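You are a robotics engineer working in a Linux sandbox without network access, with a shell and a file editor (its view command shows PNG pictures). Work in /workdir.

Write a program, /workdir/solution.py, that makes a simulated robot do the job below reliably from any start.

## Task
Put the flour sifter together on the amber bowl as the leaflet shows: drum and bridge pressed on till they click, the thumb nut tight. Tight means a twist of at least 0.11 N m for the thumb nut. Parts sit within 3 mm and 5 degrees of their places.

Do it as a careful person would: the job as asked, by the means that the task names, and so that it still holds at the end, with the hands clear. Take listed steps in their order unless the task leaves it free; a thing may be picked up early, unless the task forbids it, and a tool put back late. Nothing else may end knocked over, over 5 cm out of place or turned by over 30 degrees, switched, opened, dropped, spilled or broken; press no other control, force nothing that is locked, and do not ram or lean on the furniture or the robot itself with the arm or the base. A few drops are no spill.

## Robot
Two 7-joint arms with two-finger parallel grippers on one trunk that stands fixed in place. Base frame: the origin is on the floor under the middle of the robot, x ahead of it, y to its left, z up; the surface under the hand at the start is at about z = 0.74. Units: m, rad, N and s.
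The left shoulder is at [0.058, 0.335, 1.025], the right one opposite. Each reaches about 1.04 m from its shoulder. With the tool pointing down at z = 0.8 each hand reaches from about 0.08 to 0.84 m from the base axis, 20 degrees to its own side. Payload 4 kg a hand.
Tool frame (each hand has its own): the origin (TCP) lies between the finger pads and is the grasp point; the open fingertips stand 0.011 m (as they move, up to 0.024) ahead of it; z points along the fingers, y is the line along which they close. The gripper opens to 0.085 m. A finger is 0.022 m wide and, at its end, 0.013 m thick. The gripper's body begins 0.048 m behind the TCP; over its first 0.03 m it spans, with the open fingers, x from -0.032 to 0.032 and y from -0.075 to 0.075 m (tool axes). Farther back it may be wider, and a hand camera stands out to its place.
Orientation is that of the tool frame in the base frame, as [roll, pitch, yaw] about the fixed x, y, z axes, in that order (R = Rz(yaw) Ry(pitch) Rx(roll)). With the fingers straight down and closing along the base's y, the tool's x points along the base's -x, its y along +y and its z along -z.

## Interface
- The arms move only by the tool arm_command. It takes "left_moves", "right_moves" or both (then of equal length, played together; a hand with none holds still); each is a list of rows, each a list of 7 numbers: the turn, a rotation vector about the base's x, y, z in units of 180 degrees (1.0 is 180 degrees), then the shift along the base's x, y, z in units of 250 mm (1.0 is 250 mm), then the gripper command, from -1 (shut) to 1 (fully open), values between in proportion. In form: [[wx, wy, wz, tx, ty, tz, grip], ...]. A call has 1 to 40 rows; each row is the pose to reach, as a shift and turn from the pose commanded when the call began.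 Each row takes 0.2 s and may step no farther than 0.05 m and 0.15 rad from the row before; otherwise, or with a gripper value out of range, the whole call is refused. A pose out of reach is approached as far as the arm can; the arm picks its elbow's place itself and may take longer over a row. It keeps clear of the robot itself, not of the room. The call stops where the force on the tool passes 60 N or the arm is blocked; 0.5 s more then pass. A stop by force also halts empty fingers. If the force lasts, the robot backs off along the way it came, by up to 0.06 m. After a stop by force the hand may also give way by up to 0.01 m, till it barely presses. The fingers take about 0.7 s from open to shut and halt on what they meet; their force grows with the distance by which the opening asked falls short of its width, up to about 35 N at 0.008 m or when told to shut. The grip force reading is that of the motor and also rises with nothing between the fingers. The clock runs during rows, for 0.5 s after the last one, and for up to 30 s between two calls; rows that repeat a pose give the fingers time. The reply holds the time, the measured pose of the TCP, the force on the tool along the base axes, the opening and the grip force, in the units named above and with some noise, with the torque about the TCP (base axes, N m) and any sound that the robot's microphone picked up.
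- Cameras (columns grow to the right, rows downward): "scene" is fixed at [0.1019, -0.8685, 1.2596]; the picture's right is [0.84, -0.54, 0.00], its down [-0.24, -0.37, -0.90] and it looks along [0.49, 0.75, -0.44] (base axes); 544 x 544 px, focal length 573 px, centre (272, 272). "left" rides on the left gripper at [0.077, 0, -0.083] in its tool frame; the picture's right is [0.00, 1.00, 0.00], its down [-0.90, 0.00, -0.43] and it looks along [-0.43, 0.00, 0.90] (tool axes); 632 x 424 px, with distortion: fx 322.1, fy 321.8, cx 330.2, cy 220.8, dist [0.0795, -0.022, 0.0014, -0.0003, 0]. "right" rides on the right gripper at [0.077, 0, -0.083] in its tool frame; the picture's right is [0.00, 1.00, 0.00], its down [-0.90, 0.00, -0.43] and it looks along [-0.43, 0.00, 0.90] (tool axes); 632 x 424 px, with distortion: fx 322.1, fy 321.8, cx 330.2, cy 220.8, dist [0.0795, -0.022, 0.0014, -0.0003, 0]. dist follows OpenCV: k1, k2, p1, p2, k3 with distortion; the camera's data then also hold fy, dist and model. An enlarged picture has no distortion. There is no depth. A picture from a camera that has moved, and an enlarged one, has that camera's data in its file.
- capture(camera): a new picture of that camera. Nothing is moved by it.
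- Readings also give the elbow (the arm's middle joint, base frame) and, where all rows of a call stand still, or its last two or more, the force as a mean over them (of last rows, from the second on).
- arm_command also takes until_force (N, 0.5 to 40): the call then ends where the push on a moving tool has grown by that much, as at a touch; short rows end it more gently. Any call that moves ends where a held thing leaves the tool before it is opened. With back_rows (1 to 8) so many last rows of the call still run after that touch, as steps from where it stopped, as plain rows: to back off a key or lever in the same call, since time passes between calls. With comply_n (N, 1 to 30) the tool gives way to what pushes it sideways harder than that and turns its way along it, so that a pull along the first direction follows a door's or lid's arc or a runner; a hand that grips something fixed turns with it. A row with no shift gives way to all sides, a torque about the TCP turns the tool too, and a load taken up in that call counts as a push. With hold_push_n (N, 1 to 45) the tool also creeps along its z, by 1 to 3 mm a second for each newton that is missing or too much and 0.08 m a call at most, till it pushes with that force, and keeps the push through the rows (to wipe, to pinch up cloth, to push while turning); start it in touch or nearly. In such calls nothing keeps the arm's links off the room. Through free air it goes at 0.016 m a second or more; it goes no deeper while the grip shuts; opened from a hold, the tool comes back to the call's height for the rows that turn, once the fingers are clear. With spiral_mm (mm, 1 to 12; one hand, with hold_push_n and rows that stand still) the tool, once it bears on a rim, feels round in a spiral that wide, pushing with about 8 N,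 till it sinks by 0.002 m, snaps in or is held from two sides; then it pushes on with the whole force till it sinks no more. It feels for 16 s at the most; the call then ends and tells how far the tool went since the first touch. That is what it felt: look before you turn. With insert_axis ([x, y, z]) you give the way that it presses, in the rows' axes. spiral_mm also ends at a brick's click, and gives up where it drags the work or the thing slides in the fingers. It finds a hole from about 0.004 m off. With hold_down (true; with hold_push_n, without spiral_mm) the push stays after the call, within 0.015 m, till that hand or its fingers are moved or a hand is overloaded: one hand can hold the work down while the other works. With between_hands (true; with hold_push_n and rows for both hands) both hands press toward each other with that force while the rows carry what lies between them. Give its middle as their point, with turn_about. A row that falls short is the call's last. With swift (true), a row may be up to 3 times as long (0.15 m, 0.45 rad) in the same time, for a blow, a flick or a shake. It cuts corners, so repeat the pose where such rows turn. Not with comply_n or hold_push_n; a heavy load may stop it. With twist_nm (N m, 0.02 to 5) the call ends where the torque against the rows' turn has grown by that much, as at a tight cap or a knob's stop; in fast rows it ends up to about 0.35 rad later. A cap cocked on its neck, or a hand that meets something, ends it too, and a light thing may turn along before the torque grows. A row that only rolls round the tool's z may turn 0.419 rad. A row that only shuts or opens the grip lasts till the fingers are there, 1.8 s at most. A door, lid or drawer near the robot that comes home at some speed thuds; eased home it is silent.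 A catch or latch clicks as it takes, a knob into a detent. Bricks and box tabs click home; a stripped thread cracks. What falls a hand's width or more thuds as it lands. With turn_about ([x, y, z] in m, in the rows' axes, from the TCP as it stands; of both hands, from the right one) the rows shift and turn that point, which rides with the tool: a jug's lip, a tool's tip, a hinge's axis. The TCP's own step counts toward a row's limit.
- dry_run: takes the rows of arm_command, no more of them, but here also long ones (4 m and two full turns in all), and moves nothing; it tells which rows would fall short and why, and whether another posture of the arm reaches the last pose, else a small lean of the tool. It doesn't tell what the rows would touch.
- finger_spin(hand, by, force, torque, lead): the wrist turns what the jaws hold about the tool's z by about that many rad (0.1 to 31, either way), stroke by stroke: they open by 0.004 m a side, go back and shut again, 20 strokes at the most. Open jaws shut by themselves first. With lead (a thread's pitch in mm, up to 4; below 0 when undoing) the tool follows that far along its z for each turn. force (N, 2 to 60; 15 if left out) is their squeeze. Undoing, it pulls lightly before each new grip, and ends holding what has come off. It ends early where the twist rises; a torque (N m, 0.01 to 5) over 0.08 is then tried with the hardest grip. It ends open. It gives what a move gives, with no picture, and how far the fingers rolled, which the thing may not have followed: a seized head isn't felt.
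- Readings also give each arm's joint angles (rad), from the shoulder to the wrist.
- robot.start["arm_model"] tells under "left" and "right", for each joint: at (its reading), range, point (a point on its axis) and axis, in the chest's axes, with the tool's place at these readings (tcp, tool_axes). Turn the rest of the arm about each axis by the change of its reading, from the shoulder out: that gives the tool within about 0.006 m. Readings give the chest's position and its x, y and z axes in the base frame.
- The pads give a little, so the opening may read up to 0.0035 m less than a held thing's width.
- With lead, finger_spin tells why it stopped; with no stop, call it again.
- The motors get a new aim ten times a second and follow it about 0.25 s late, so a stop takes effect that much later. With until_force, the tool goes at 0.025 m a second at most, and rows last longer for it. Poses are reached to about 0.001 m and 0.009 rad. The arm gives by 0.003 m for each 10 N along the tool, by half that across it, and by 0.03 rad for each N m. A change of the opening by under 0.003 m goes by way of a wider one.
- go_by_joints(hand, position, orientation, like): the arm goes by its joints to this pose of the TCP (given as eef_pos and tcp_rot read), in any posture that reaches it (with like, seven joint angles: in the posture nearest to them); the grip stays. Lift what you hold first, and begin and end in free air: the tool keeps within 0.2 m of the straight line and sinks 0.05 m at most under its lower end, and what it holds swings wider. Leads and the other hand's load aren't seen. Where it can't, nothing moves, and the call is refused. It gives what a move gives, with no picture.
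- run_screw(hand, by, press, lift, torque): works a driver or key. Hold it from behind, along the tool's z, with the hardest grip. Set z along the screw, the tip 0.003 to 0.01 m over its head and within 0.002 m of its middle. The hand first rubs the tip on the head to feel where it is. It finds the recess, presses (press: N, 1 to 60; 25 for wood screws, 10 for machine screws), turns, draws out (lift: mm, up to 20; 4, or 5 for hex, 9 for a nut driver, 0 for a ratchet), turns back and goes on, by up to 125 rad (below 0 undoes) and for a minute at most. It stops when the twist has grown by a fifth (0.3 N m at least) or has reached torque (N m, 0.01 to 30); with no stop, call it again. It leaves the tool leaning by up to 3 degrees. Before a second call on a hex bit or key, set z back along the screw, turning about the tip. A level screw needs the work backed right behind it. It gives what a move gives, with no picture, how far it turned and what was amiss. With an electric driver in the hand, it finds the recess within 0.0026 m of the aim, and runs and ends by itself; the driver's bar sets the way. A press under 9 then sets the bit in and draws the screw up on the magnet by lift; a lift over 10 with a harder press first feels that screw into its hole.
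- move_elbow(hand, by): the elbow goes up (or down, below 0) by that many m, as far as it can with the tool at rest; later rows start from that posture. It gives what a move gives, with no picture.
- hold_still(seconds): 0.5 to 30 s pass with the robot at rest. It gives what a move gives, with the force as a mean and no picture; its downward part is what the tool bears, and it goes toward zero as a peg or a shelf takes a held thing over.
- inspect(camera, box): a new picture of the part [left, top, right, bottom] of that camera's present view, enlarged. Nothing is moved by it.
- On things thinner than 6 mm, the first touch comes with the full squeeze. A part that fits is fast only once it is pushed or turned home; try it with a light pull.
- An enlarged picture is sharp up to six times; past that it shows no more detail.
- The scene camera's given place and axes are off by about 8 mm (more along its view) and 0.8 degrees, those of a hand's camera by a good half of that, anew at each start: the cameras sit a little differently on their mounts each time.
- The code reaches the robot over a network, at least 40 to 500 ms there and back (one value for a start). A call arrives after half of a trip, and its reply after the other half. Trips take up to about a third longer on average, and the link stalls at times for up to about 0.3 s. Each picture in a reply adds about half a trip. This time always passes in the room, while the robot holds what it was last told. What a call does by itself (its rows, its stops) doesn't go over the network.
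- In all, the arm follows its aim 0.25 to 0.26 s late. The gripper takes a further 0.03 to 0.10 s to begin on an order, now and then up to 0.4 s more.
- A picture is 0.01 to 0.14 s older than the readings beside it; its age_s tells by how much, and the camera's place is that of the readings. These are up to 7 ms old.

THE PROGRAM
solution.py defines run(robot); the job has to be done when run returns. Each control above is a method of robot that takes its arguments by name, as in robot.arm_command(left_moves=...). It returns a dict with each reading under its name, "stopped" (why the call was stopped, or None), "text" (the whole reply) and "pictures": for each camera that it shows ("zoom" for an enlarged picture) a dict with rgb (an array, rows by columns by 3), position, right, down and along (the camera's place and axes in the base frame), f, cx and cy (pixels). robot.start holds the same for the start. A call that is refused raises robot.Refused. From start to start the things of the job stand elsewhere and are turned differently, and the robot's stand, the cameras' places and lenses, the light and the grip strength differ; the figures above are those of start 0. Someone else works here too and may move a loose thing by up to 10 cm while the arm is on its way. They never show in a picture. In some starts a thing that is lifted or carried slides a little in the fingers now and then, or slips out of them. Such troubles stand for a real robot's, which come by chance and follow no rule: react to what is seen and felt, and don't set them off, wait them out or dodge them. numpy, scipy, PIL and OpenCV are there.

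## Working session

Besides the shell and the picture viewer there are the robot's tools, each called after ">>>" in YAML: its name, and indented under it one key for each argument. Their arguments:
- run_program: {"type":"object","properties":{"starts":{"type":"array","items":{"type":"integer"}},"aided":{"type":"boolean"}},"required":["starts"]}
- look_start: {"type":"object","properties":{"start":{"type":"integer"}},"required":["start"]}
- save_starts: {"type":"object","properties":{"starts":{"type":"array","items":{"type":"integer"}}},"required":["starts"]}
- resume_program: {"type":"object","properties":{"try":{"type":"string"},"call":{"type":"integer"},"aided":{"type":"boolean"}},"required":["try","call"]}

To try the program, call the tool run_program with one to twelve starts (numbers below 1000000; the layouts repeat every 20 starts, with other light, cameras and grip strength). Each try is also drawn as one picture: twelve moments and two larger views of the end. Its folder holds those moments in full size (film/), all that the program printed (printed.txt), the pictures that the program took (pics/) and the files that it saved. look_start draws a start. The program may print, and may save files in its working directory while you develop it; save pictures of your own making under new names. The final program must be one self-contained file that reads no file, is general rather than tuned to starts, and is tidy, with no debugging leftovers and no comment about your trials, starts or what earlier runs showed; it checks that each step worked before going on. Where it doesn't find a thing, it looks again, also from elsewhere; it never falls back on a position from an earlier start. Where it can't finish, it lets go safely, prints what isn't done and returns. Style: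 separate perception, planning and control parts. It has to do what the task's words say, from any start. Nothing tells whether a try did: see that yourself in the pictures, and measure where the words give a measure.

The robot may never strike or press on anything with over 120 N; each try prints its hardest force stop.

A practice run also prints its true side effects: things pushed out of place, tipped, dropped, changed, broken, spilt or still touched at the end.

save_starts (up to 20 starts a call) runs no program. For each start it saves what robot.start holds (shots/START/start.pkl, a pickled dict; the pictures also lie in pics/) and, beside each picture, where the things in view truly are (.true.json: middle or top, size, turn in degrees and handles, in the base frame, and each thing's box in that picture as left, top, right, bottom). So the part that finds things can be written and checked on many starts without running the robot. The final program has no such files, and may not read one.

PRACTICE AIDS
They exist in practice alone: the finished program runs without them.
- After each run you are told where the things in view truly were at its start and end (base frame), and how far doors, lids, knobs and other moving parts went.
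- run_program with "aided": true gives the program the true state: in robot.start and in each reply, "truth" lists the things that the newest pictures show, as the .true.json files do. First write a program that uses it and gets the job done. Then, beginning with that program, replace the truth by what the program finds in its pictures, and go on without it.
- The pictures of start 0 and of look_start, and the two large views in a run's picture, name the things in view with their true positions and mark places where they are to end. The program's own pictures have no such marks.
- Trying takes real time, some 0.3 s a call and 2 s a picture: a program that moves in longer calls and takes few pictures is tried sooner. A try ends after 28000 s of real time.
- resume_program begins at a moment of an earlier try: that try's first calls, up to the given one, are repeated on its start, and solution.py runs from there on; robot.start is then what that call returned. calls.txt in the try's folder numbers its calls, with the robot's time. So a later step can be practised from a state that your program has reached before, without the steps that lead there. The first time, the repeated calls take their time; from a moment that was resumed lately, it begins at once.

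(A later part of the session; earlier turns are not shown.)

```bash
cd /workdir/dev; wc -l src/*.py hook.py; cat src/0_head.py src/1_geometry.py
```

```text
   16 src/0_head.py
  258 src/1_geometry.py
  318 src/2_perception.py
  210 src/3_planning.py
  154 src/4_control.py
  373 src/5_job.py
   57 hook.py
 1386 total
"""Assemble the flour sifter on the amber bowl.

The file has five parts: geometry (shapes of the parts and of the hand), perception (finding
and measuring parts with the hand cameras), planning (choosing hands, grasps and postures),
control (moving one arm) and the job itself (the leaflet's steps, each with its check).
Poses are 4 x 4 matrices in the base frame. Shapes are written in mm and stored in m.
"""
import re
from collections import namedtuple
from itertools import product

import cv2
import numpy as np
from scipy.optimize import least_squares
from scipy.spatial.transform import Rotation

# ======================================================================================
# Geometry
# ======================================================================================

MM = 1e-3
DEG = np.pi / 180
TABLE = 0.74
TRAY_FLOOR = 4 * MM
TRAY_RIM = 12 * MM


def shift(x=0.0, y=0.0, z=0.0):
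    pose = np.eye(4)
    pose[:3, 3] = x, y, z
    return pose


def turn(x=0.0, y=0.0, z=0.0):
    pose = np.eye(4)
    pose[:3, :3] = Rotation.from_rotvec([x, y, z]).as_matrix()
    return pose


def twist(six):
    return shift(*six[:3]) @ turn(*six[3:])


def inverse(pose):
    return np.linalg.inv(pose)


def carry(pose, points):
    return np.asarray(points) @ pose[:3, :3].T + pose[:3, 3]


def place_of(pose):
    return pose[:3, 3].copy()


def yaw_of(pose):
    return np.arctan2(pose[1, 0], pose[0, 0])


def tilt_of(pose):
    return np.arccos(np.clip(pose[2, 2], -1, 1))


def upright(place, yaw=0.0):
    return shift(*place) @ turn(z=yaw)


def rotation_between(start, end):
    return Rotation.from_matrix(end[:3, :3] @ start[:3, :3].T).as_rotvec()


def wrap(angle, period=2 * np.pi):
    return (angle + period / 2) % period - period / 2


def apart(first, second):
    """Horizontal distance between two poses."""
    return np.linalg.norm(first[:2, 3] - second[:2, 3])


DOWN = turn(y=np.pi)
CAMERA_TILT = 25.5 * DEG
CAMERA_IN_TOOL = shift(76.9 * MM, 0, -83.3 * MM) @ turn(y=-CAMERA_TILT) @ turn(z=np.pi / 2)


def corner_distance(*excess):
    outside = np.sqrt(sum(np.maximum(e, 0) ** 2 for e in excess))
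    return outside + np.minimum(np.maximum.reduce(excess), 0)


class Tube:
    """An upright tube, or a rod if its inner radius is 0."""

    def __init__(self, inner, outer, low, high, x=0):
        self.inner = inner * MM if inner else -1.0
        self.outer, self.low, self.high, self.x = outer * MM, low * MM, high * MM, x * MM

    def distance(self, points):
        radius, z = np.hypot(points[..., 0] - self.x, points[..., 1]), points[..., 2]
        return corner_distance(np.maximum(radius - self.outer, self.inner - radius),
                               np.maximum(self.low - z, z - self.high))


class Block:
    """A box given by its ranges along x, y and z."""

    def __init__(self, *ranges):
        self.low, self.high = np.sort(ranges).T * MM

    def distance(self, points):
        excess = np.maximum(self.low - points, points - self.high)
        return corner_distance(*np.moveaxis(excess, -1, 0))

    def grid(self, spacing):
        axes = [np.linspace(a, b, int((b - a) / spacing) + 2) for a, b in zip(self.low, self.high)]
        return np.stack(np.meshgrid(*axes), -1).reshape(-1, 3)


def arc(radius, z, start=0, end=360, x=0):
    angles = np.linspace(start, end, max(int(abs(end - start) / 2), 8) + 1) * DEG
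    return np.column_stack([x + radius * np.cos(angles), radius * np.sin(angles),
                            np.full(len(angles), z)])


def line(*corners):
    return np.array(corners, float)


def with_turns(curves, count):
    """The curves and their copies, turned evenly about z."""
    return [carry(turn(z=2 * np.pi * k / count), curve) for k in range(count) for curve in curves]


def sample_curves(curves, spacing):
    """Evenly spaced points on polylines (mm), and the unit tangents there."""
    points, tangents = [], []
    for curve in curves:
        run = np.r_[0, np.cumsum(np.linalg.norm(np.diff(curve, axis=0), axis=1))]
        count = max(int(run[-1] / spacing), 2)
        at = (np.arange(count) + 0.5) * run[-1] / count
        before, after = (np.column_stack([np.interp(at + d, run, c) for c in curve.T])
                         for d in (-0.1, 0.1))
        points.append((before + after) / 2 * MM)
        tangents.append((after - before) / np.linalg.norm(after - before, axis=1)[:, None])
    return np.vstack(points), np.vstack(tangents)


class Shape:
    """What is known of a thing. Its origin is the middle of its foot, z points up.

    solids, cuts: its volume. edges: its sharp edges. rounds: tubes whose flanks show as outlines.
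    outline: the edges at about one height by which it is searched for. period: its symmetry
    about z (0 if round).
    """

    def __init__(self, name, colour, period, solids, outline=(), edges=(), rounds=(), cuts=(),
                 spacing=2.0):
        self.name, self.colour, self.period = name, colour, period
        self.solids, self.cuts, self.rounds = solids, cuts, rounds
        self.outline, self.spacing = outline, spacing
        self.curves = [*outline, *edges]
        self.points, self.tangents = sample_curves(self.curves, spacing)
        self.level = np.median(sample_curves(outline, spacing)[0][:, 2])
        self.middle = (self.points.min(0) + self.points.max(0)) / 2
        self.radius = np.linalg.norm(self.points[:, :2], axis=1).max()
        self.height = max(np.max(solid.high if isinstance(solid, Tube) else solid.high[2])
                          for solid in solids)

    def distance(self, points):
        gap = np.minimum.reduce([solid.distance(points) for solid in self.solids])
        return np.maximum.reduce([gap, *(-cut.distance(points) for cut in self.cuts)])

    def edges_from(self, eye):
        """Edge points and tangents for an eye at this place in the shape's frame."""
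        points, tangents = [self.points], [self.tangents]
        for tube in self.rounds:
            away = eye[:2] - (tube.x, 0)
            if np.linalg.norm(away) < 1.5 * tube.outer:
                continue
            heights = np.arange(tube.low, tube.high, self.spacing * MM)
            for side in (-1, 1):
                angle = np.arctan2(away[1], away[0]) + side * np.arccos(
                    tube.outer / np.linalg.norm(away))
                foot = tube.x + tube.outer * np.cos(angle), tube.outer * np.sin(angle), 0
                points.append(foot + np.outer(heights, (0, 0, 1)))
                tangents.append(np.tile((0.0, 0.0, 1.0), (len(heights), 1)))
        return np.vstack(points), np.vstack(tangents)


BOWL = Shape(
    "bowl", "amber", 0, [Tube(57, 60, 0, 60)],
    outline=[arc(60, 60)], edges=[arc(57, 60)], rounds=[Tube(0, 60, 3, 58)], spacing=2.5)

COLLAR = Shape(
    "collar", "blue", 0, [Tube(60.6, 64.3, 10, 25.5), Tube(50, 64, 10, 13), Tube(50, 56, 1, 10)],
    outline=[arc(64.4, 26.75)],
    edges=[arc(49.92, 13), arc(60.5, 25.5), arc(64.4, 10.3)], spacing=2.5)

MESH = Shape(
    "mesh disc", "grey", 0, [Tube(0, 60, 0, 2.5), Tube(0, 6, 0, 18)],
    outline=[arc(60.2, 2.5), arc(52.6, 2.7)], rounds=[Tube(0, 6, 5, 18)], spacing=2.0)

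DRUM = Shape(
    "drum", "blue", 2 * np.pi, [Tube(56.5, 60, 0, 62), Block((-4.2, 4.2), (59, 95), (50, 57)),
                                Block((-4.2, 4.2), (88, 95), (19, 57))],
    cuts=[Block((-70, 70), (-10.5, 10.5), (54.4, 70))],
    outline=with_turns([arc(59.92, 62, 10.1, 169.9), arc(56.5, 62, 10.7, 169.3)], 2)
    + [line((x, 62, 54), (x, 84, 54)) for x in (-4.4, 4.4)],
    edges=with_turns([line((59.1, y, 55), (59.1, y, 62), (55.5, y, 62), (55.5, y, 55))
                      for y in (-10.5, 10.5)] + [arc(r, 54.4, -10, 10) for r in (56.5, 60)], 2)
    + [arc(59.9, 1.2), arc(56.6, 0.7)], rounds=[Tube(0, 60, 3, 55)], spacing=2.5)

PADDLE = Shape(
    "paddle", "white", np.pi / 2,
    [Tube(0, 10.5, 0, 20), Tube(0, 5, 0, 71), Block((-3.5, 3.5), (-3.5, 3.5), (70, 81)),
     Tube(0, 2.8, 80, 91), Block((-52, 52), (-1.4, 1.4), (1, 12.5)),
     Block((-1.4, 1.4), (-52, 52), (1, 12.5))],
    outline=with_turns([line((12, -1.4, 12.5), (52, -1.4, 12.5), (52, 1.4, 12.5),
                             (12, 1.4, 12.5))], 4),
    edges=with_turns([line((12, y, 1), (52, y, 1), (52, y, 12)) for y in (-1.4, 1.4)], 4)
    + [arc(10.4, 20.7), arc(5, 71)],
    rounds=[Tube(0, 10.5, 2, 20), Tube(0, 5, 26, 71), Tube(0, 2.9, 82, 90)], spacing=1.5)

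BRIDGE = Shape(
    "bridge", "white", np.pi,
    [Block((-66, 66), (-10, 10), (7.4, 13.7)), Tube(0, 14, 7.4, 21),
     Block((-66, -62), (-10, 10), (0, 8)), Block((62, 66), (-10, 10), (0, 8))],
    cuts=[Tube(0, 5.4, 0, 30)],
    outline=with_turns([line((11, -10, 13.9), (66, -10, 13.9), (66, 10, 13.9), (11, 10, 13.9))], 2),
    edges=with_turns([line((11, y, 7.4), (62, y, 7.4), (62, y, 0), (66, y, 0), (66, y, 13))
                      for y in (-10, 10)] + [line((66, -10, 0), (66, 10, 0))], 2)
    + [arc(14.05, 21.4), arc(5.55, 22)], rounds=[Tube(0, 14, 8, 21)], spacing=1.5)

CRANK_THROW = 50 * MM
CRANK = Shape(
    "crank", "red", 2 * np.pi,
    [Block((0, 50), (-10, 10), (0, 10)), Tube(0, 10, 0, 10), Tube(0, 9.4, 0, 10, x=50),
     Tube(0, 9, 10, 34, x=50), Tube(0, 5, 30, 37, x=50)],
    cuts=[Block((-3.9, 3.9), (-3.9, 3.9), (-1, 11))],
    outline=[line((0, y, 10), (48, y, 10)) for y in (-10, 10)] + [arc(10, 10, 90, 270)]
    + with_turns([line((3.9, -3.9, 10), (3.9, 3.9, 10))], 4),
    edges=[line((0, y, 0), (48, y, 0)) for y in (-10, 10)] + [arc(10, 0, 90, 270)]
    + [arc(9.8, z, -80, 80, x=50) for z in (0, 10)],
    rounds=[Tube(0, 9, 15, 33, x=50)], spacing=1.0)

NUT = Shape(
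    "thumb nut", "black", 0, [Tube(3.3, 12.6, 2, 12), Tube(3.4, 11, 0, 13.7)],
    outline=[arc(12.95, 12), arc(3.4, 13.6)], edges=[arc(11, 14), arc(12.95, 2)],
    rounds=[Tube(0, 13, 3, 12)], spacing=0.7)

TRAY = Shape(
    "tray", "grey", np.pi, [Block((-170, 170), (-140, 140), (0, 12))],
    cuts=[Block((-161, 161), (-131, 131), (4, 20))],
    outline=with_turns([line((170, -122, 10), (170, 122, 10)),
                        line((-152, 140, 10), (152, 140, 10))], 2), spacing=5.0)


def finger_length(width):
    """How far the fingertips stand ahead of the TCP at this opening."""
    return np.interp(width, [0, 0.03, 0.05, 0.07, 0.085], [0.024, 0.0235, 0.021, 0.0165, 0.011])


def hand_blocks(width):
    """The hand at this opening, in the tool's frame: first the two fingers, then the rest."""
    half, tip = width / 2 / MM, finger_length(width) / MM
    fingers = [Block((-11, 11), (s * half, s * (half + 13)), (tip - 40, tip)) for s in (-1, 1)]
    links = [Block((-18, 18), (s * (half - 1), s * (half + 32)), (tip - 58, tip - 39))
             for s in (-1, 1)]
    return fingers + links + [Block((-20, 20), (-76, 76), (-95, -34)),
                              Block((-58, 40), (-40, 40), (-250, -85)),
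                              Block((40, 98), (-22, 22), (-125, -86)),
                              Block((30, 76), (-46, 46), (-166, -134))]
```

```bash
cd /workdir/dev; cat src/2_perception.py
```

```text
# ======================================================================================
# Perception
# ======================================================================================

Fit = namedtuple("Fit", "pose support colour error")
Trace = namedtuple("Trace", "view points pixels normals response")
PROFILE_STEP = 0.5
INDEPENDENT_POINTS = 60


def ramp(value, low, high):
    return np.clip((value - low) / (high - low), 0, 1)


def colour_share(colour, rgb, usual):
    """How well each pixel suits a part's colour, from 0 to 1; usual is the scene's brightness."""
    red, green, blue = np.moveaxis(rgb.astype(np.float32) + 8, -1, 0)
    light = (red + green + blue) / 3 / usual
    neutral = ramp(abs(red - blue) / np.maximum(red, blue), 0.42, 0.27)
    if colour == "blue":
        return ramp(1 - np.maximum(red, green) / blue, 0.12, 0.3)
    if colour == "red":
        return ramp(1 - green / red, 0.25, 0.45) * ramp((green - blue) / red, 0.2, 0.1)
    if colour == "amber":
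        return ramp(1 - blue / red, 0.3, 0.55) * ramp((green - blue) / red, 0.03, 0.12)
    if colour == "black":
        return neutral * ramp(light, 1.0, 0.65)
    if colour == "white":
        return neutral * ramp(light, 0.5, 0.95)
    return neutral


def gradients(rgb, blur):
    """Colour gradients along the columns and rows, relative to the brightness nearby."""
    image = cv2.GaussianBlur(rgb.astype(np.float32), (0, 0), blur)
    light = 2 * (cv2.GaussianBlur(image.mean(2), (0, 0), 4) + 20)[..., None]
    return [cv2.Sobel(image, -1, dx, 1 - dx, ksize=1) / light for dx in (1, 0)]


def look_up(image, pixels):
    pixels = pixels.astype(np.float32)
    return cv2.remap(image, pixels[..., 0], pixels[..., 1], cv2.INTER_LINEAR)


def unobstructed(eye, points, distance):
    """Which points are seen from the eye, past a volume given by its distance function."""
    rays = eye - points
    rays /= np.linalg.norm(rays, axis=1)[:, None]
    steps = np.r_[np.arange(0.7, 12, 1.2), np.arange(12, 130, 2.2)] * MM
    probes = (points[:, None] + steps[:, None] * rays[:, None]).astype(np.float32)
    return distance(probes).min(1) > -0.2 * MM


class View:
    """A picture of a hand camera; mount is how that camera sits off its stated place."""

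    def __init__(self, picture, mount, width):
        self.rgb, self.mount = picture["rgb"], mount
        axes = np.column_stack([picture["right"], picture["down"], picture["along"]])
        self.stated = shift(*picture["position"]) @ turn(*Rotation.from_matrix(axes).as_rotvec())
        self.tool = self.stated @ inverse(CAMERA_IN_TOOL)
        self.focal = np.array([picture["f"], picture.get("fy", picture["f"])])
        self.centre = np.array([picture["cx"], picture["cy"]]) - 0.5
        self.lens = picture.get("dist")
        self.hand = hand_blocks(width)[:5]
        self.usual = np.percentile(self.rgb.mean(2), 60) + 8
        self.slopes = gradients(self.rgb, 0.9)
        self.faint = max(0.012, 2.5 * np.median(np.linalg.norm(self.slopes[0], axis=2)))

    @property
    def camera(self):
        return self.stated @ self.mount

    def project(self, points, mount=None):
        seen = carry(inverse(self.camera if mount is None else self.stated @ mount), points)
        flat = seen[..., :2] / np.maximum(seen[..., 2:], 0.01)
        if self.lens is not None:
            k1, k2, p1, p2 = self.lens[:4]
            x, y = flat[..., 0], flat[..., 1]
            square = np.minimum(x * x + y * y, 2.0)
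            flat = flat * (1 + k1 * square + k2 * square ** 2)[..., None] + np.stack(
                [2 * p1 * x * y + p2 * (square + 2 * x * x),
                 2 * p2 * x * y + p1 * (square + 2 * y * y)], -1)
        return flat * self.focal + self.centre

    def free_pixels(self):
        """A mask of the picture without its border and without the hand itself."""
        mask = np.zeros(self.rgb.shape[:2], np.uint8)
        mask[3:-3, 3:-3] = 1
        for block in self.hand:
            corners = self.project(carry(self.tool, block.grid(1.0)))
            hull = cv2.convexHull(np.clip(corners, -5000, 5000).astype(np.int32))
            cv2.fillConvexPoly(mask, hull, 0)
        return cv2.erode(mask, np.ones((5, 5), np.uint8))

    def sees(self, points, things):
        """Which points lie in the picture, hidden neither by the hand nor by (shape, pose)s."""
        eye, pixels = place_of(self.camera), self.project(points)
        seen = np.all((pixels > 3) & (pixels < np.array(self.rgb.shape[1::-1]) - 4), axis=1)
        volumes = [(shape.distance, pose) for shape, pose in things]
        volumes.append((lambda p: np.minimum.reduce([b.distance(p) for b in self.hand]) - MM,
                        self.tool))
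        for distance, pose in volumes:
            if seen.any():
                back = inverse(pose)
                seen[seen] = unobstructed(carry(back, eye), carry(back, points[seen]), distance)
        return seen

    def pixels_per_metre(self, point):
        return self.focal[0] / carry(inverse(self.camera), point)[2]


def trace_edges(view, shape, pose, reach, others=()):
    """Edge strength along the normal of each visible edge point, up to reach pixels each way."""
    points, tangents = shape.edges_from(carry(inverse(pose), place_of(view.camera)))
    points, tangents = carry(pose, points), tangents @ pose[:3, :3].T
    pixels = view.project(points)
    along = view.project(points + 0.1 * MM * tangents) - pixels
    length = np.linalg.norm(along, axis=1)
    keep = length > 0.03 * MM * view.pixels_per_metre(place_of(pose))
    keep[keep] = view.sees(points[keep], [(shape, pose), *others])
    if keep.sum() < 8:
        return None
    points, pixels, along = points[keep], pixels[keep], along[keep] / length[keep, None]
    normals = along[:, ::-1] * (1, -1)
    offsets = np.arange(-reach, reach + 0.1, PROFILE_STEP)
    probes = pixels[:, None] + offsets[:, None] * normals[:, None]
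    du, dv = (sum(look_up(slope, probes + d * along[:, None]) for d in (-1.5, 0, 1.5)) / 3
              for slope in view.slopes)
    across, lengthwise = (np.linalg.norm(du * d[:, None, :1] + dv * d[:, None, 1:], axis=2)
                          for d in (normals, along))
    return Trace(view, points, pixels, normals, np.maximum(across - lengthwise, 0) / view.faint)


def nearest_peaks(response):
    """For every place on each profile: where its nearest edge lies (px), and how clear it is."""
    before, here, after = response[:, :-2], response[:, 1:-1], response[:, 2:]
    around = cv2.dilate(response.astype(np.float32), np.ones((1, 9), np.uint8))[:, 1:-1]
    peak = (here > before) & (here >= after) & (here > 0.6) & (here > 0.4 * around)
    index = np.arange(here.shape[1])
    exact = index + 0.5 * (before - after) / np.minimum(before - 2 * here + after, -1e-9)
    left = np.maximum.accumulate(np.where(peak, index, -9999), axis=1)
    right = np.minimum.accumulate(np.where(peak, index, 9999)[:, ::-1], axis=1)[:, ::-1]
    pick = np.clip(np.where(index - left <= right - index, left, right), 0, index[-1])
    clarity = np.where(peak, here / (here + 1.5), 0)
    return ((np.take_along_axis(exact, pick, 1) - index[-1] / 2) * PROFILE_STEP,
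            np.take_along_axis(clarity, pick, 1))


def best_step(traces, pivot, spread, pull, tries):
    """The twist about pivot that lays the traced points best on edges, and its uncertainty.

    spread is the twist's likely size; pull is the twist that leads back to the first guess.
    """
    rows, pitch = [], []
    for trace in traces:
        local = carry(inverse(pivot), trace.points)
        moved = [trace.view.project(carry(pivot @ twist(d), local)) for d in np.eye(6) * 1e-4]
        rows.append(np.column_stack([((m - trace.pixels) * trace.normals).sum(1) for m in moved]))
    rates = np.vstack(rows) * 1e4 * spread
    where, clarity = nearest_peaks(np.vstack([trace.response for trace in traces]))
    each, middle = np.arange(len(rates)), (where.shape[1] - 1) / 2
    home = pull / np.maximum(spread, 1e-9)

    def misses(steps, width):
        offsets = steps @ rates.T
        at = np.clip(np.rint(offsets / PROFILE_STEP + middle), 0, 2 * middle).astype(int)
        miss = where[each, at] - offsets
        return miss, clarity[each, at] * np.exp(-0.5 * (miss / width) ** 2)

    def worth(steps, width):
        return misses(steps, width)[1].mean(1) - 0.002 * ((steps - home) ** 2).sum(1)

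    steps, widths = np.zeros((1, 6)), [1.5, 1.0, 0.8, 0.8]
    if tries:
        wide = np.clip(np.median(np.linalg.norm(rates, axis=1)) / 5, 1.5, 6)
        steps = np.vstack([steps, np.random.default_rng(0).normal(size=(tries, 6)) * (spread > 0)])
        steps = steps[np.r_[0, np.argsort(-worth(steps, wide))[:40]]]
        widths = [*np.geomspace(wide, 0.9, 8), 0.8, 0.8]
    for width in widths:
        miss, weight = misses(steps, width)
        weighted = weight[..., None] * rates * min(INDEPENDENT_POINTS / len(rates), 1)
        stiffness = weighted.transpose(0, 2, 1) @ rates + 2 * np.eye(6)
        drive = np.einsum("snk,sn->sk", weighted, miss) + 2 * (home - steps)
        steps = steps + np.linalg.solve(stiffness, drive[..., None])[..., 0]
    best = np.argmax(worth(steps, 0.9))
    support = np.mean(misses(steps[best:best + 1], 1.0)[1] > 0.2)
    return steps[best] * spread, support, np.sqrt(np.diag(inverse(stiffness[best] / 2))) * spread


def colour_match(shape, pose, views):
    """How far the pixels just inside a shape's edges have its colour."""
    inner = (shape.points[::3, None] + 1.2 * MM * np.vstack([np.eye(3), -np.eye(3)])).reshape(-1, 3)
    inner = inner[shape.distance(inner) < -0.3 * MM]
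    points = carry(pose, np.vstack([inner, shape.points[::10]]))
    shares = []
    for view in views:
        pixels = view.project(points[view.sees(points, [])])
        if len(pixels):
            shares.append(colour_share(shape.colour, look_up(view.rgb, pixels[None]), view.usual))
    return np.hstack(shares).mean() if shares else 0.0


def fit_shape(shape, guess, views, spread, pivot=None, others=()):
    """The pose near guess at which a shape's edges lie best on those in the views.

    spread: how far it may be off, in mm along and degrees about the axes of pivot.
    """
    pivot = guess if pivot is None else pivot
    spread = np.array(spread) * np.repeat([MM, DEG], 3)
    spread[5] *= bool(shape.period) or pivot is not guess
    slack = 2.2 * (spread[:3].max() + spread[3:].max() * shape.radius)
    scale = max(view.pixels_per_metre(place_of(guess)) for view in views)
    total, pose = np.zeros(6), guess
    for share, tries in ((1, 1500), (0.4, 300), (0, 0)):
        reach = int(np.clip(share * slack * scale, 5, 90))
        traces = [trace for view in views
                  if (trace := trace_edges(view, shape, pose, reach, others))]
        if not traces:
            return Fit(guess, 0.0, 0.0, spread)
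        step, support, error = best_step(traces, pivot, spread, -total, tries)
        total += step
        pose = pivot @ twist(total) @ inverse(pivot) @ guess
    return Fit(pose, support, colour_match(shape, pose, views), error)


def plan_fields(views, colour, corner, cells, cell, height):
    """Edge directions (as doubled angles) and colour on a level plane, averaged over the views."""
    xs, ys = (corner[k] + cell * np.arange(cells[k]) for k in (0, 1))
    plane = np.stack([*np.meshgrid(xs, ys), np.full((cells[1], cells[0]), height)], -1)
    total, count = np.zeros((cells[1], cells[0], 3), np.float32), 0
    for view in views:
        pixels = view.project(plane)
        free = look_up(view.free_pixels(), pixels)
        shrink = cell * view.focal[0] / max(view.camera[2, 3] - height, 0.1)
        image = look_up(cv2.GaussianBlur(view.rgb, (0, 0), max(0.3, 0.35 * shrink)), pixels)
        du, dv = gradients(image, 0.6)
        field = np.stack([(du * du - dv * dv).sum(2), 2 * (du * dv).sum(2)], -1)
        field /= np.linalg.norm(field, axis=2, keepdims=True) + 0.05 ** 2
        free = cv2.erode(free, np.ones((5, 5), np.uint8))
        total += np.dstack([field, colour_share(colour, image, view.usual)]) * free[..., None]
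        count = count + free
    return total / np.maximum(count, 1)[..., None].astype(np.float32)


def search_shape(shape, views, middle, half_size, cell, floor=TABLE + 2 * MM, count=4):
    """The likeliest upright poses of a shape in a rectangle, best first, as (score, pose)."""
    half = int(shape.radius / cell) + 3
    corner = np.asarray(middle[:2]) - half_size - half * cell
    cells = (2 * (np.asarray(half_size) * np.ones(2) / cell + half)).astype(int) + 1
    fields = plan_fields(views, shape.colour, corner, cells, cell, floor + shape.level)
    fields = cv2.split(cv2.GaussianBlur(fields, (0, 0), 0.7))
    points, tangents = sample_curves(shape.outline, min(cell / MM / 2, 1.0))
    nearby = (points[:, None] + 1.2 * MM * np.vstack([np.eye(3), -np.eye(3)])).reshape(-1, 3)
    body = nearby[shape.distance(nearby - (0, 0, 1.6 * MM)) < 0]

    def response(field, at, weights, yaw):
        kernel = np.zeros((2 * half + 1, 2 * half + 1), np.float32)
        column, row = np.rint(carry(turn(z=yaw), at)[:, :2] / cell).astype(int).T + half
        np.add.at(kernel, (row, column), weights / len(at))
        return cv2.filter2D(field, -1, kernel, borderType=cv2.BORDER_CONSTANT)

    best, best_yaw = np.full(cells[::-1], -1.0), np.zeros(cells[::-1])
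    for yaw in np.arange(0, shape.period + 1e-6, np.clip(1.5 * cell / shape.radius, 0.03, 0.1)):
        doubled = 2 * (np.arctan2(tangents[:, 0], -tangents[:, 1]) + yaw)
        score = (response(fields[0], points, np.cos(doubled), yaw)
                 + response(fields[1], points, np.sin(doubled), yaw))
        score *= 0.15 + 0.85 * response(fields[2], body, 1.0, yaw)
        best_yaw[score > best] = yaw
        best = np.maximum(best, score)
    best, found = best[half:-half, half:-half], []
    for _ in range(count):
        row, column = np.unravel_index(np.argmax(best), best.shape)
        place = corner + (np.array([column, row]) + half) * cell
        found.append((best[row, column], upright((*place, floor), best_yaw[row + half, column + half])))
        cv2.circle(best, (int(column), int(row)), int(0.6 * shape.radius / cell), -1.0, -1)
    return found


def trusted(fit):
    return fit.support > 0.5 and fit.colour > 0.15


def merit(fit):
    return fit.support * min(fit.colour / 0.35, 1)


def find_shape(shape, views, middle, half_size, floor=TABLE + 2 * MM, others=()):
    """The best fit of a shape that stands about upright somewhere in a rectangle."""
    cell = (3 if shape.radius > 0.055 else 2) * MM
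    return max((fit_shape(shape, pose, views, (2.5, 2.5, 2, 2, 2, 4), others=others)
                for _, pose in search_shape(shape, views, middle, half_size, cell, floor)), key=merit)


def fit_held(part, guess, view):
    """A part in the fingers: still about where it was gripped, or where it has slid to."""
    still, slid = (fit_shape(part, guess, [view], spread, pivot=view.tool)
                   for spread in ((0.8, 0.8, 0.3, 0.4, 0.4, 1), (3, 1, 4, 2, 6, 3)))
    return still if still.support > slid.support - 0.05 else slid


def solve_mount(sightings):
    """A camera's mount, from (view, pose) sightings of one point that stands still.

    Also gives the largest miss, as a multiple of what is usual.
    """
    seen = [carry(inverse(view.camera), point) for view, point in sightings]
    usual = np.array([0.4, 0.4, 0.8]) * MM

    def misses(x):
        return np.concatenate([(carry(inverse(view.stated @ twist(x[:6])), x[6:]) - point) / usual
                               for (view, _), point in zip(sightings, seen)]
                              + [x[:3] / (4 * MM), x[3:6] / (0.5 * DEG)])

    x = least_squares(misses, np.r_[np.zeros(6), sightings[0][1]], loss="soft_l1", x_scale=MM).x
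    return twist(x[:6]), abs(misses(x)).max()
```

```bash
cd /workdir/dev; cat src/3_planning.py
```

```text
# ======================================================================================
# Planning
# ======================================================================================

UPPER_ARM, FOREARM, WRIST_TO_TCP = 0.4208, 0.3143, 0.31


def heading(tool):
    """The tool's turn about the vertical, from pointing down with its camera toward the robot."""
    level = tool @ DOWN
    return np.arctan2(level[1, 0] - level[0, 1], level[0, 0] + level[1, 1])


class Posture:
    """An arm with its tool at a pose and its elbow up.

    roll is the last joint's angle, from where the camera faces away from the elbow; it cannot
    pass a half turn. strain is a cost for being near the end of any joint's range.
    """

    def __init__(self, shoulder, tool, roll=None):
        self.shoulder, self.tool = shoulder, tool
        reach = carry(tool, (0, 0, -WRIST_TO_TCP)) - shoulder
        span = np.linalg.norm(reach)
        ahead = reach / span
        upward = (0, 0, 1) - ahead[2] * ahead
        along = (UPPER_ARM ** 2 - FOREARM ** 2 + span ** 2) / (2 * span)
        elbow = along * ahead + upward / np.linalg.norm(upward) * np.sqrt(
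            max(UPPER_ARM ** 2 - along ** 2, 0))
        x, y, z = (reach - elbow) @ tool[:3, :3]
        bend = np.arctan2(np.hypot(x, y), z)
        self.bearing = np.arctan2(reach[1], reach[0])
        elbow_ahead = elbow[:2] @ reach[:2] / np.linalg.norm(reach[:2])
        self.roll = np.arctan2(y, x) if roll is None else roll
        self.strain = (100 * max(0.275 - span, span - 0.71, 0)
                       + 1500 * max(0.25 - span, span - 0.727, 0) + 15 * max(0.04 - elbow_ahead, 0)
                       + 20 * max(bend - 1.9, 0.35 - bend, 0) + 3 * max(abs(self.roll) - 2.4, 0))

    def at(self, tool):
        return Posture(self.shoulder, tool)

    def turn_to(self, other):
        """The turn about the vertical that leads to another posture."""
        expected = other.roll - self.roll + other.bearing - self.bearing
        return expected + wrap(heading(other.tool) - heading(self.tool) - expected)

    def effort(self, *tools):
        """A cost for visiting these poses in turn."""
        postures = [self, *map(self.at, tools)]
        return sum(0.2 * abs(a.turn_to(b)) + b.strain for a, b in zip(postures, postures[1:]))


def smooth_path(posture, waypoints, step):
    """Poses through the waypoints, close enough together to be one row each."""
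    poses = [posture.tool]
    for end in waypoints:
        start, angle = poses[-1], posture.turn_to(posture.at(end))
        offset = place_of(end) - place_of(start)
        if np.linalg.norm(offset[:2]) < 0.03 and abs(wrap(angle)) < 0.3:
            angle = wrap(angle)
        else:
            posture = posture.at(end)
        lean = rotation_between(start, turn(z=-angle) @ end)
        rows = max(np.linalg.norm(offset) / step, (abs(angle) + np.linalg.norm(lean)) / 0.145)
        speeds = np.r_[0.5, np.ones(max(int(np.ceil(rows)) - 1, 0)), 0.5]
        for share in np.cumsum(speeds) / speeds.sum():
            pose = turn(z=share * angle) @ turn(*(share * lean)) @ start
            pose[:3, 3] = place_of(start) + share * offset
            poses.append(pose)
    return poses


def hand_points(opening):
    blocks = hand_blocks(opening)
    return np.vstack([block.grid((4 if k < 2 else 9) * MM) for k, block in enumerate(blocks)])


def crowding(points, things):
    """A cost for these points being near, or inside, any of the (shape, pose)s."""
    cost = 0.0
    for shape, pose in things:
        local = carry(inverse(pose), points[points[:, 2] < pose[2, 3] + shape.height + 0.02])
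        if len(local):
            gap = shape.distance(local).min() / MM
            cost += 0.25 * max(8 - gap, 0) + 6 * np.clip(2.5 - gap, 0, 3)
    return cost


def overreach(points, back):
    """A cost for reaching behind the trays, whose far edge is at back: the leaflet leans there."""
    beyond = points[:, 0] - back - np.tan(30 * DEG) * (points[:, 2] - TABLE)
    return 0.1 * max(beyond.max() / MM + 5, 0)


def skyline(things, places, girth):
    """The top of the tallest thing that may be within girth of any of these places.

    A thing may have been moved since it was seen; one without a pose may be anywhere.
    """
    return max([TABLE + TRAY_RIM] + [
        TABLE + TRAY_FLOOR + shape.height if pose is None else pose[2, 3] + shape.height
        for shape, pose in things if pose is None
        or np.linalg.norm(places[:, :2] - pose[:2, 3], axis=1).min() < shape.radius + girth + 0.1])


def route(start, end, things, hang, girth):
    """Waypoints over the things, for a hand and load this wide that hang this far below the TCP."""
    level = skyline(things, np.linspace(start[:3, 3], end[:3, 3], 30), girth) + hang + 15 * MM
    up, over = (shift(z=max(level - pose[2, 3], 0)) @ pose for pose in (start, end))
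    return [up] * int(level > start[2, 3]) + [over] + [end] * int(level > end[2, 3])


def look_pose(target, distance, yaw, swing=(0, 0, 0)):
    """A tool pose with the camera straight over the target, then swung about it."""
    tool = turn(*swing) @ turn(z=yaw) @ turn(y=CAMERA_TILT - 0.12) @ DOWN
    spot = carry(CAMERA_IN_TOOL @ turn(x=0.12), (0, 0, distance))
    return shift(*(np.asarray(target) - carry(tool, spot))) @ tool


def choose_view(posture, things, target, distance, yaw, sideways=0.0, outward=0.0, aside=0.0):
    """The look pose nearest to the one wished for that the arm reaches and that is in free air.

    sideways and outward: the camera's swing to the left and away, as seen from the shoulder.
    aside: how far the target is to lie off the picture's middle.
    """
    frame = turn(z=np.arctan2(*(target - posture.shoulder)[1::-1]))
    options = []
    for more, swing, spin in product((0, 0.04, 0.08, 0.12), np.arange(-7, 5) / 10, (0, -0.6, 0.6)):
        tool = look_pose(target, distance + more, yaw + spin,
                         carry(frame, (-sideways, outward + swing, 0))) @ shift(y=aside)
        low = skyline(things, tool[None, :3, 3], 0.11) + 0.05 - tool[2, 3]
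        options.append((posture.at(tool).strain + 1000 * max(low, 0)
                        + 5 * more + abs(swing) + abs(spin), tool))
    return min(options, key=lambda option: option[0])[1]


def zoom_box(picture, camera, points):
    """The part of a camera's picture that holds these points."""
    seen = carry(inverse(camera), points)
    pixels = seen[:, :2] / np.maximum(seen[:, 2:], 0.03) * picture["f"] + (picture["cx"], picture["cy"])
    size = np.array(picture["rgb"].shape[1::-1])
    low, high = np.clip([pixels.min(0), pixels.max(0)], 0, size)
    half = np.clip(((high - low + 12) / size).max(), 0.2, 1) * size / 2
    middle = np.clip((low + high) / 2, half, size - half)
    return [int(round(v)) for v in (*(middle - half), *(middle + half))]


def frame_points(shape, pose, margin):
    """Points that enclose a shape with a margin."""
    around = margin * np.vstack([np.eye(3), -np.eye(3)])
    points = shape.edges_from(np.array([1.0, 0, 1]))[0]
    return carry(pose, (points[::3, None] + around).reshape(-1, 3))


Grasp = namedtuple("Grasp", "tool opening width penalty")


def pinch(x, tip, yaw, width, gap=9, penalty=0.0, leans=(0,)):
    """Grasps from above of a thickness at x, with the fingertips this high (mm and degrees)."""
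    return [Grasp(shift(x * MM, 0, (tip + 11 * abs(np.sin(lean * DEG))) * MM) @ turn(z=yaw * DEG)
                  @ turn(y=lean * DEG) @ DOWN @ shift(z=-finger_length(width * MM)),
                  (width + 2 * gap) * MM, width * MM, penalty + abs(lean) / 8) for lean in leans]


def turned(grasps, angles):
    return [grasp._replace(tool=turn(z=angle * DEG) @ grasp.tool)
            for grasp in grasps for angle in angles]


ALL_ROUND = range(0, 360, 15)
LEANS = 0, -14, 14
GRASPS = {
    COLLAR: turned(pinch(62.8, 15.5, -90, 4.5) + pinch(62.8, 15.5, 90, 4.5), ALL_ROUND),
    MESH: turned(pinch(0, 5, 0, 12, leans=LEANS), range(0, 360, 30)),
    DRUM: turned(pinch(58.2, 40, -90, 4.5) + pinch(58.2, 40, 90, 4.5),
                 [35, 50, 130, 145, *range(210, 331, 15)]),
    PADDLE: turned(pinch(0, 48, 0, 10, leans=LEANS), range(45, 360, 90))
    + turned(pinch(0, 48, 0, 10, penalty=0.6, leans=LEANS), range(0, 360, 90)),
    BRIDGE: turned(pinch(0, 8, 0, 28, leans=LEANS) + pinch(0, 14, 0, 28, penalty=2), (0, 180)),
    CRANK: pinch(22, 2, 0, 20, gap=7, leans=LEANS)
    + pinch(22, 2, 180, 20, gap=7, penalty=0.7, leans=LEANS)
    + [pinch(50, 14, yaw, 18, penalty=3 - np.cos(yaw * DEG))[0] for yaw in ALL_ROUND],
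    NUT: turned(pinch(0, 2.5, 0, 26, gap=6) + pinch(0, 9, 0, 26, gap=6, penalty=6), ALL_ROUND),
}


def choose_grasp(part, pose, goals, hover, posture, things, back):
    """The cost, grasp and goal that leave the most room and suit the arm best.

    hover: how far above its goal the part is brought first.
    """
    options = []
    for grasp in GRASPS[part]:
        tool = pose @ grasp.tool
        efforts = [posture.effort(tool, shift(z=hover) @ goal @ grasp.tool) for goal in goals]
        goal, cost = goals[np.argmin(efforts)], grasp.penalty + min(efforts)
        hand = np.vstack([hand_points(grasp.opening), hand_points(grasp.width)[:600]])
        for points in (carry(tool, hand), carry(goal @ grasp.tool, hand)):
            cost += crowding(points, things) + overreach(points, back)
        options.append((cost, grasp, goal))
    return min(options, key=lambda option: option[0])


def holding_pose(crank):
    """The hand nearly level and in line with the crank, its fingers on either side of the knob."""
    level = upright(place_of(crank), yaw_of(crank))
    return level @ shift(CRANK_THROW - 8 * MM, 0, 23 * MM) @ turn(y=82 * DEG) @ turn(
        z=np.pi) @ DOWN @ shift(z=-finger_length(0.03))
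```

```bash
cd /workdir/dev; cat src/4_control.py
```

```text
# ======================================================================================
# Control
# ======================================================================================

FULL_OPENING = 0.085
GIVE = 0.3 * MM  # how far the arm yields for each newton along the tool
Load = namedtuple("Load", "part pose grasp")  # pose: that of the part in the tool's frame


class Setback(Exception):
    """A step did not go as planned, and may be tried again."""


class Rig:
    """The robot, with its latest readings and what its microphone has heard."""

    def __init__(self, robot):
        self.robot, self.reading, self.clicks = robot, robot.start, 0

    def call(self, control, **arguments):
        try:
            reply = getattr(self.robot, control)(**arguments)
        except self.robot.Refused as refusal:
            raise Setback(f"{control} was refused: {refusal}") from None
        if "time_s" in reply:
            self.reading = reply
        self.clicks += bool(re.search("heard:.*(click|snap)", reply["text"]))
        return reply


class Arm:
    """Motion, gripper and camera of one arm."""

    def __init__(self, rig, side):
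        self.rig, self.side = rig, side
        self.sign = 1 if side == "left" else -1
        chest = np.array(rig.reading["chest position"])
        self.shoulder = chest + rig.reading["arm_model"][side]["point"][1]
        self.mount, self.opening, self.load = np.eye(4), FULL_OPENING, None

    def read(self, name):
        return np.array(self.rig.reading[f"{self.side}_{name}"])

    @property
    def pose(self):
        turned = Rotation.from_euler("xyz", self.read("tcp_rot")).as_rotvec()
        return shift(*self.read("eef_pos")) @ turn(*turned)

    @property
    def width(self):
        return float(self.read("gripper_width"))

    @property
    def holding(self):
        return bool(self.load) and self.width > min(2 * MM, self.load.grasp.width / 2)

    @property
    def posture(self):
        return Posture(self.shoulder, self.pose, -self.sign * self.read("joint angles")[6])

    def play(self, start, poses, **options):
        """Run through poses given as if the arm stood at start; tells why it stopped, if it did."""
        grip = 2 * self.opening / FULL_OPENING - 1
        rows = [[*(rotation_between(start, pose) / np.pi).tolist(),
                 *((place_of(pose) - place_of(start)) / 0.25).tolist(), grip] for pose in poses]
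        return self.rig.call("arm_command", **{f"{self.side}_moves": rows}, **options)["stopped"]

    def move(self, *waypoints, step=0.04):
        """Go through waypoints in free air; tells whether the arm got to the last."""
        poses = smooth_path(self.posture, waypoints, step)
        while len(poses) > 1:
            turned = np.cumsum([np.linalg.norm(rotation_between(a, b))
                                for a, b in zip(poses, poses[1:])])
            count = min(int(np.sum(turned < 3.0)), 40)
            stopped = self.play(poses[0], poses[1:count + 1])
            if stopped:
                raise Setback(f"the {self.side} arm was stopped on its way: {stopped}")
            poses = poses[count:]
            if not self.is_at(poses[0], 8 * MM):
                return False
        return True

    @property
    def tangled(self):
        angles = self.read("joint angles")
        return angles[1] < 0 or abs(angles[[0, 2, 4]]).max() > 2.0

    def untangle(self, pose):
        """Go to a pose high in free air by the joints, into a posture with room for each."""
        like = [0, 0.5, 0, 1.5, 0, 1.3, float(-self.sign * self.posture.at(pose).roll)]
        self.rig.call("go_by_joints", hand=self.side, position=place_of(pose).tolist(), like=like,
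                      orientation=Rotation.from_matrix(pose[:3, :3]).as_euler("xyz").tolist())

    def is_at(self, pose, tolerance):
        return (np.linalg.norm(place_of(pose) - place_of(self.pose)) < tolerance
                and np.linalg.norm(rotation_between(self.pose, pose)) * 0.08 < tolerance)

    def settle(self, pose, tolerance=0.8 * MM):
        """Go to a pose nearby, and take up what is left of the miss in level steps."""
        if not self.is_at(pose, tolerance) and not self.move(pose, step=0.01):
            raise Setback(f"the {self.side} arm cannot reach far enough")
        for _ in range(5):
            if apart(pose, self.pose) < tolerance:
                break
            self.slide(0.6 * (place_of(pose) - place_of(self.pose)), 0.01)

    def slide(self, offset, step, **options):
        """Shift in a straight line by steps of this length; tells why it stopped, if it did."""
        count = int(np.clip(np.ceil(np.linalg.norm(offset) / step), 1, 40))
        poses = [shift(*(np.asarray(offset) * k / count)) for k in range(1, count + 1)]
        return self.play(np.eye(4), poses, **options)

    def rise(self, height, step=0.01):
        return self.slide((0, 0, height), step)

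    def lower(self, depth, force, step=MM):
        """Go down until something pushes back with this force; tells whether it did."""
        return bool(self.slide((0, 0, -depth), step, until_force=force))

    def descend(self, height):
        """Go straight down to this height through what should be free air."""
        if self.pose[2, 3] > height and self.lower(self.pose[2, 3] - height, 4, 3 * MM):
            raise Setback(f"the {self.side} hand met something on its way down")

    def ease(self):
        """Stop pressing down."""
        if self.read("ft_force")[2] > 3:
            self.rise((self.read("ft_force")[2] - 1) * GIVE, MM)

    def push(self, force, rows=10, **options):
        return self.play(np.eye(4), [np.eye(4)] * rows, hold_push_n=force, **options)

    def open(self, opening):
        self.opening = opening
        self.play(np.eye(4), [np.eye(4)] * 2)

    def shut(self):
        self.open(0.0)

    def force(self):
        self.rig.call("hold_still", seconds=1.0)
        return self.read("ft_force")

    def picture(self, points=None):
        """A view of the hand camera: all of it, or enlarged round these points."""
        if points is None:
            picture = self.rig.call("capture", camera=self.side)["pictures"][self.side]
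        else:
            whole = self.rig.robot.start["pictures"][self.side]
            box = zoom_box(whole, self.pose @ CAMERA_IN_TOOL @ self.mount, points)
            picture = self.rig.call("inspect", camera=self.side, box=box)["pictures"]["zoom"]
        return View(picture, self.mount, self.width)
```

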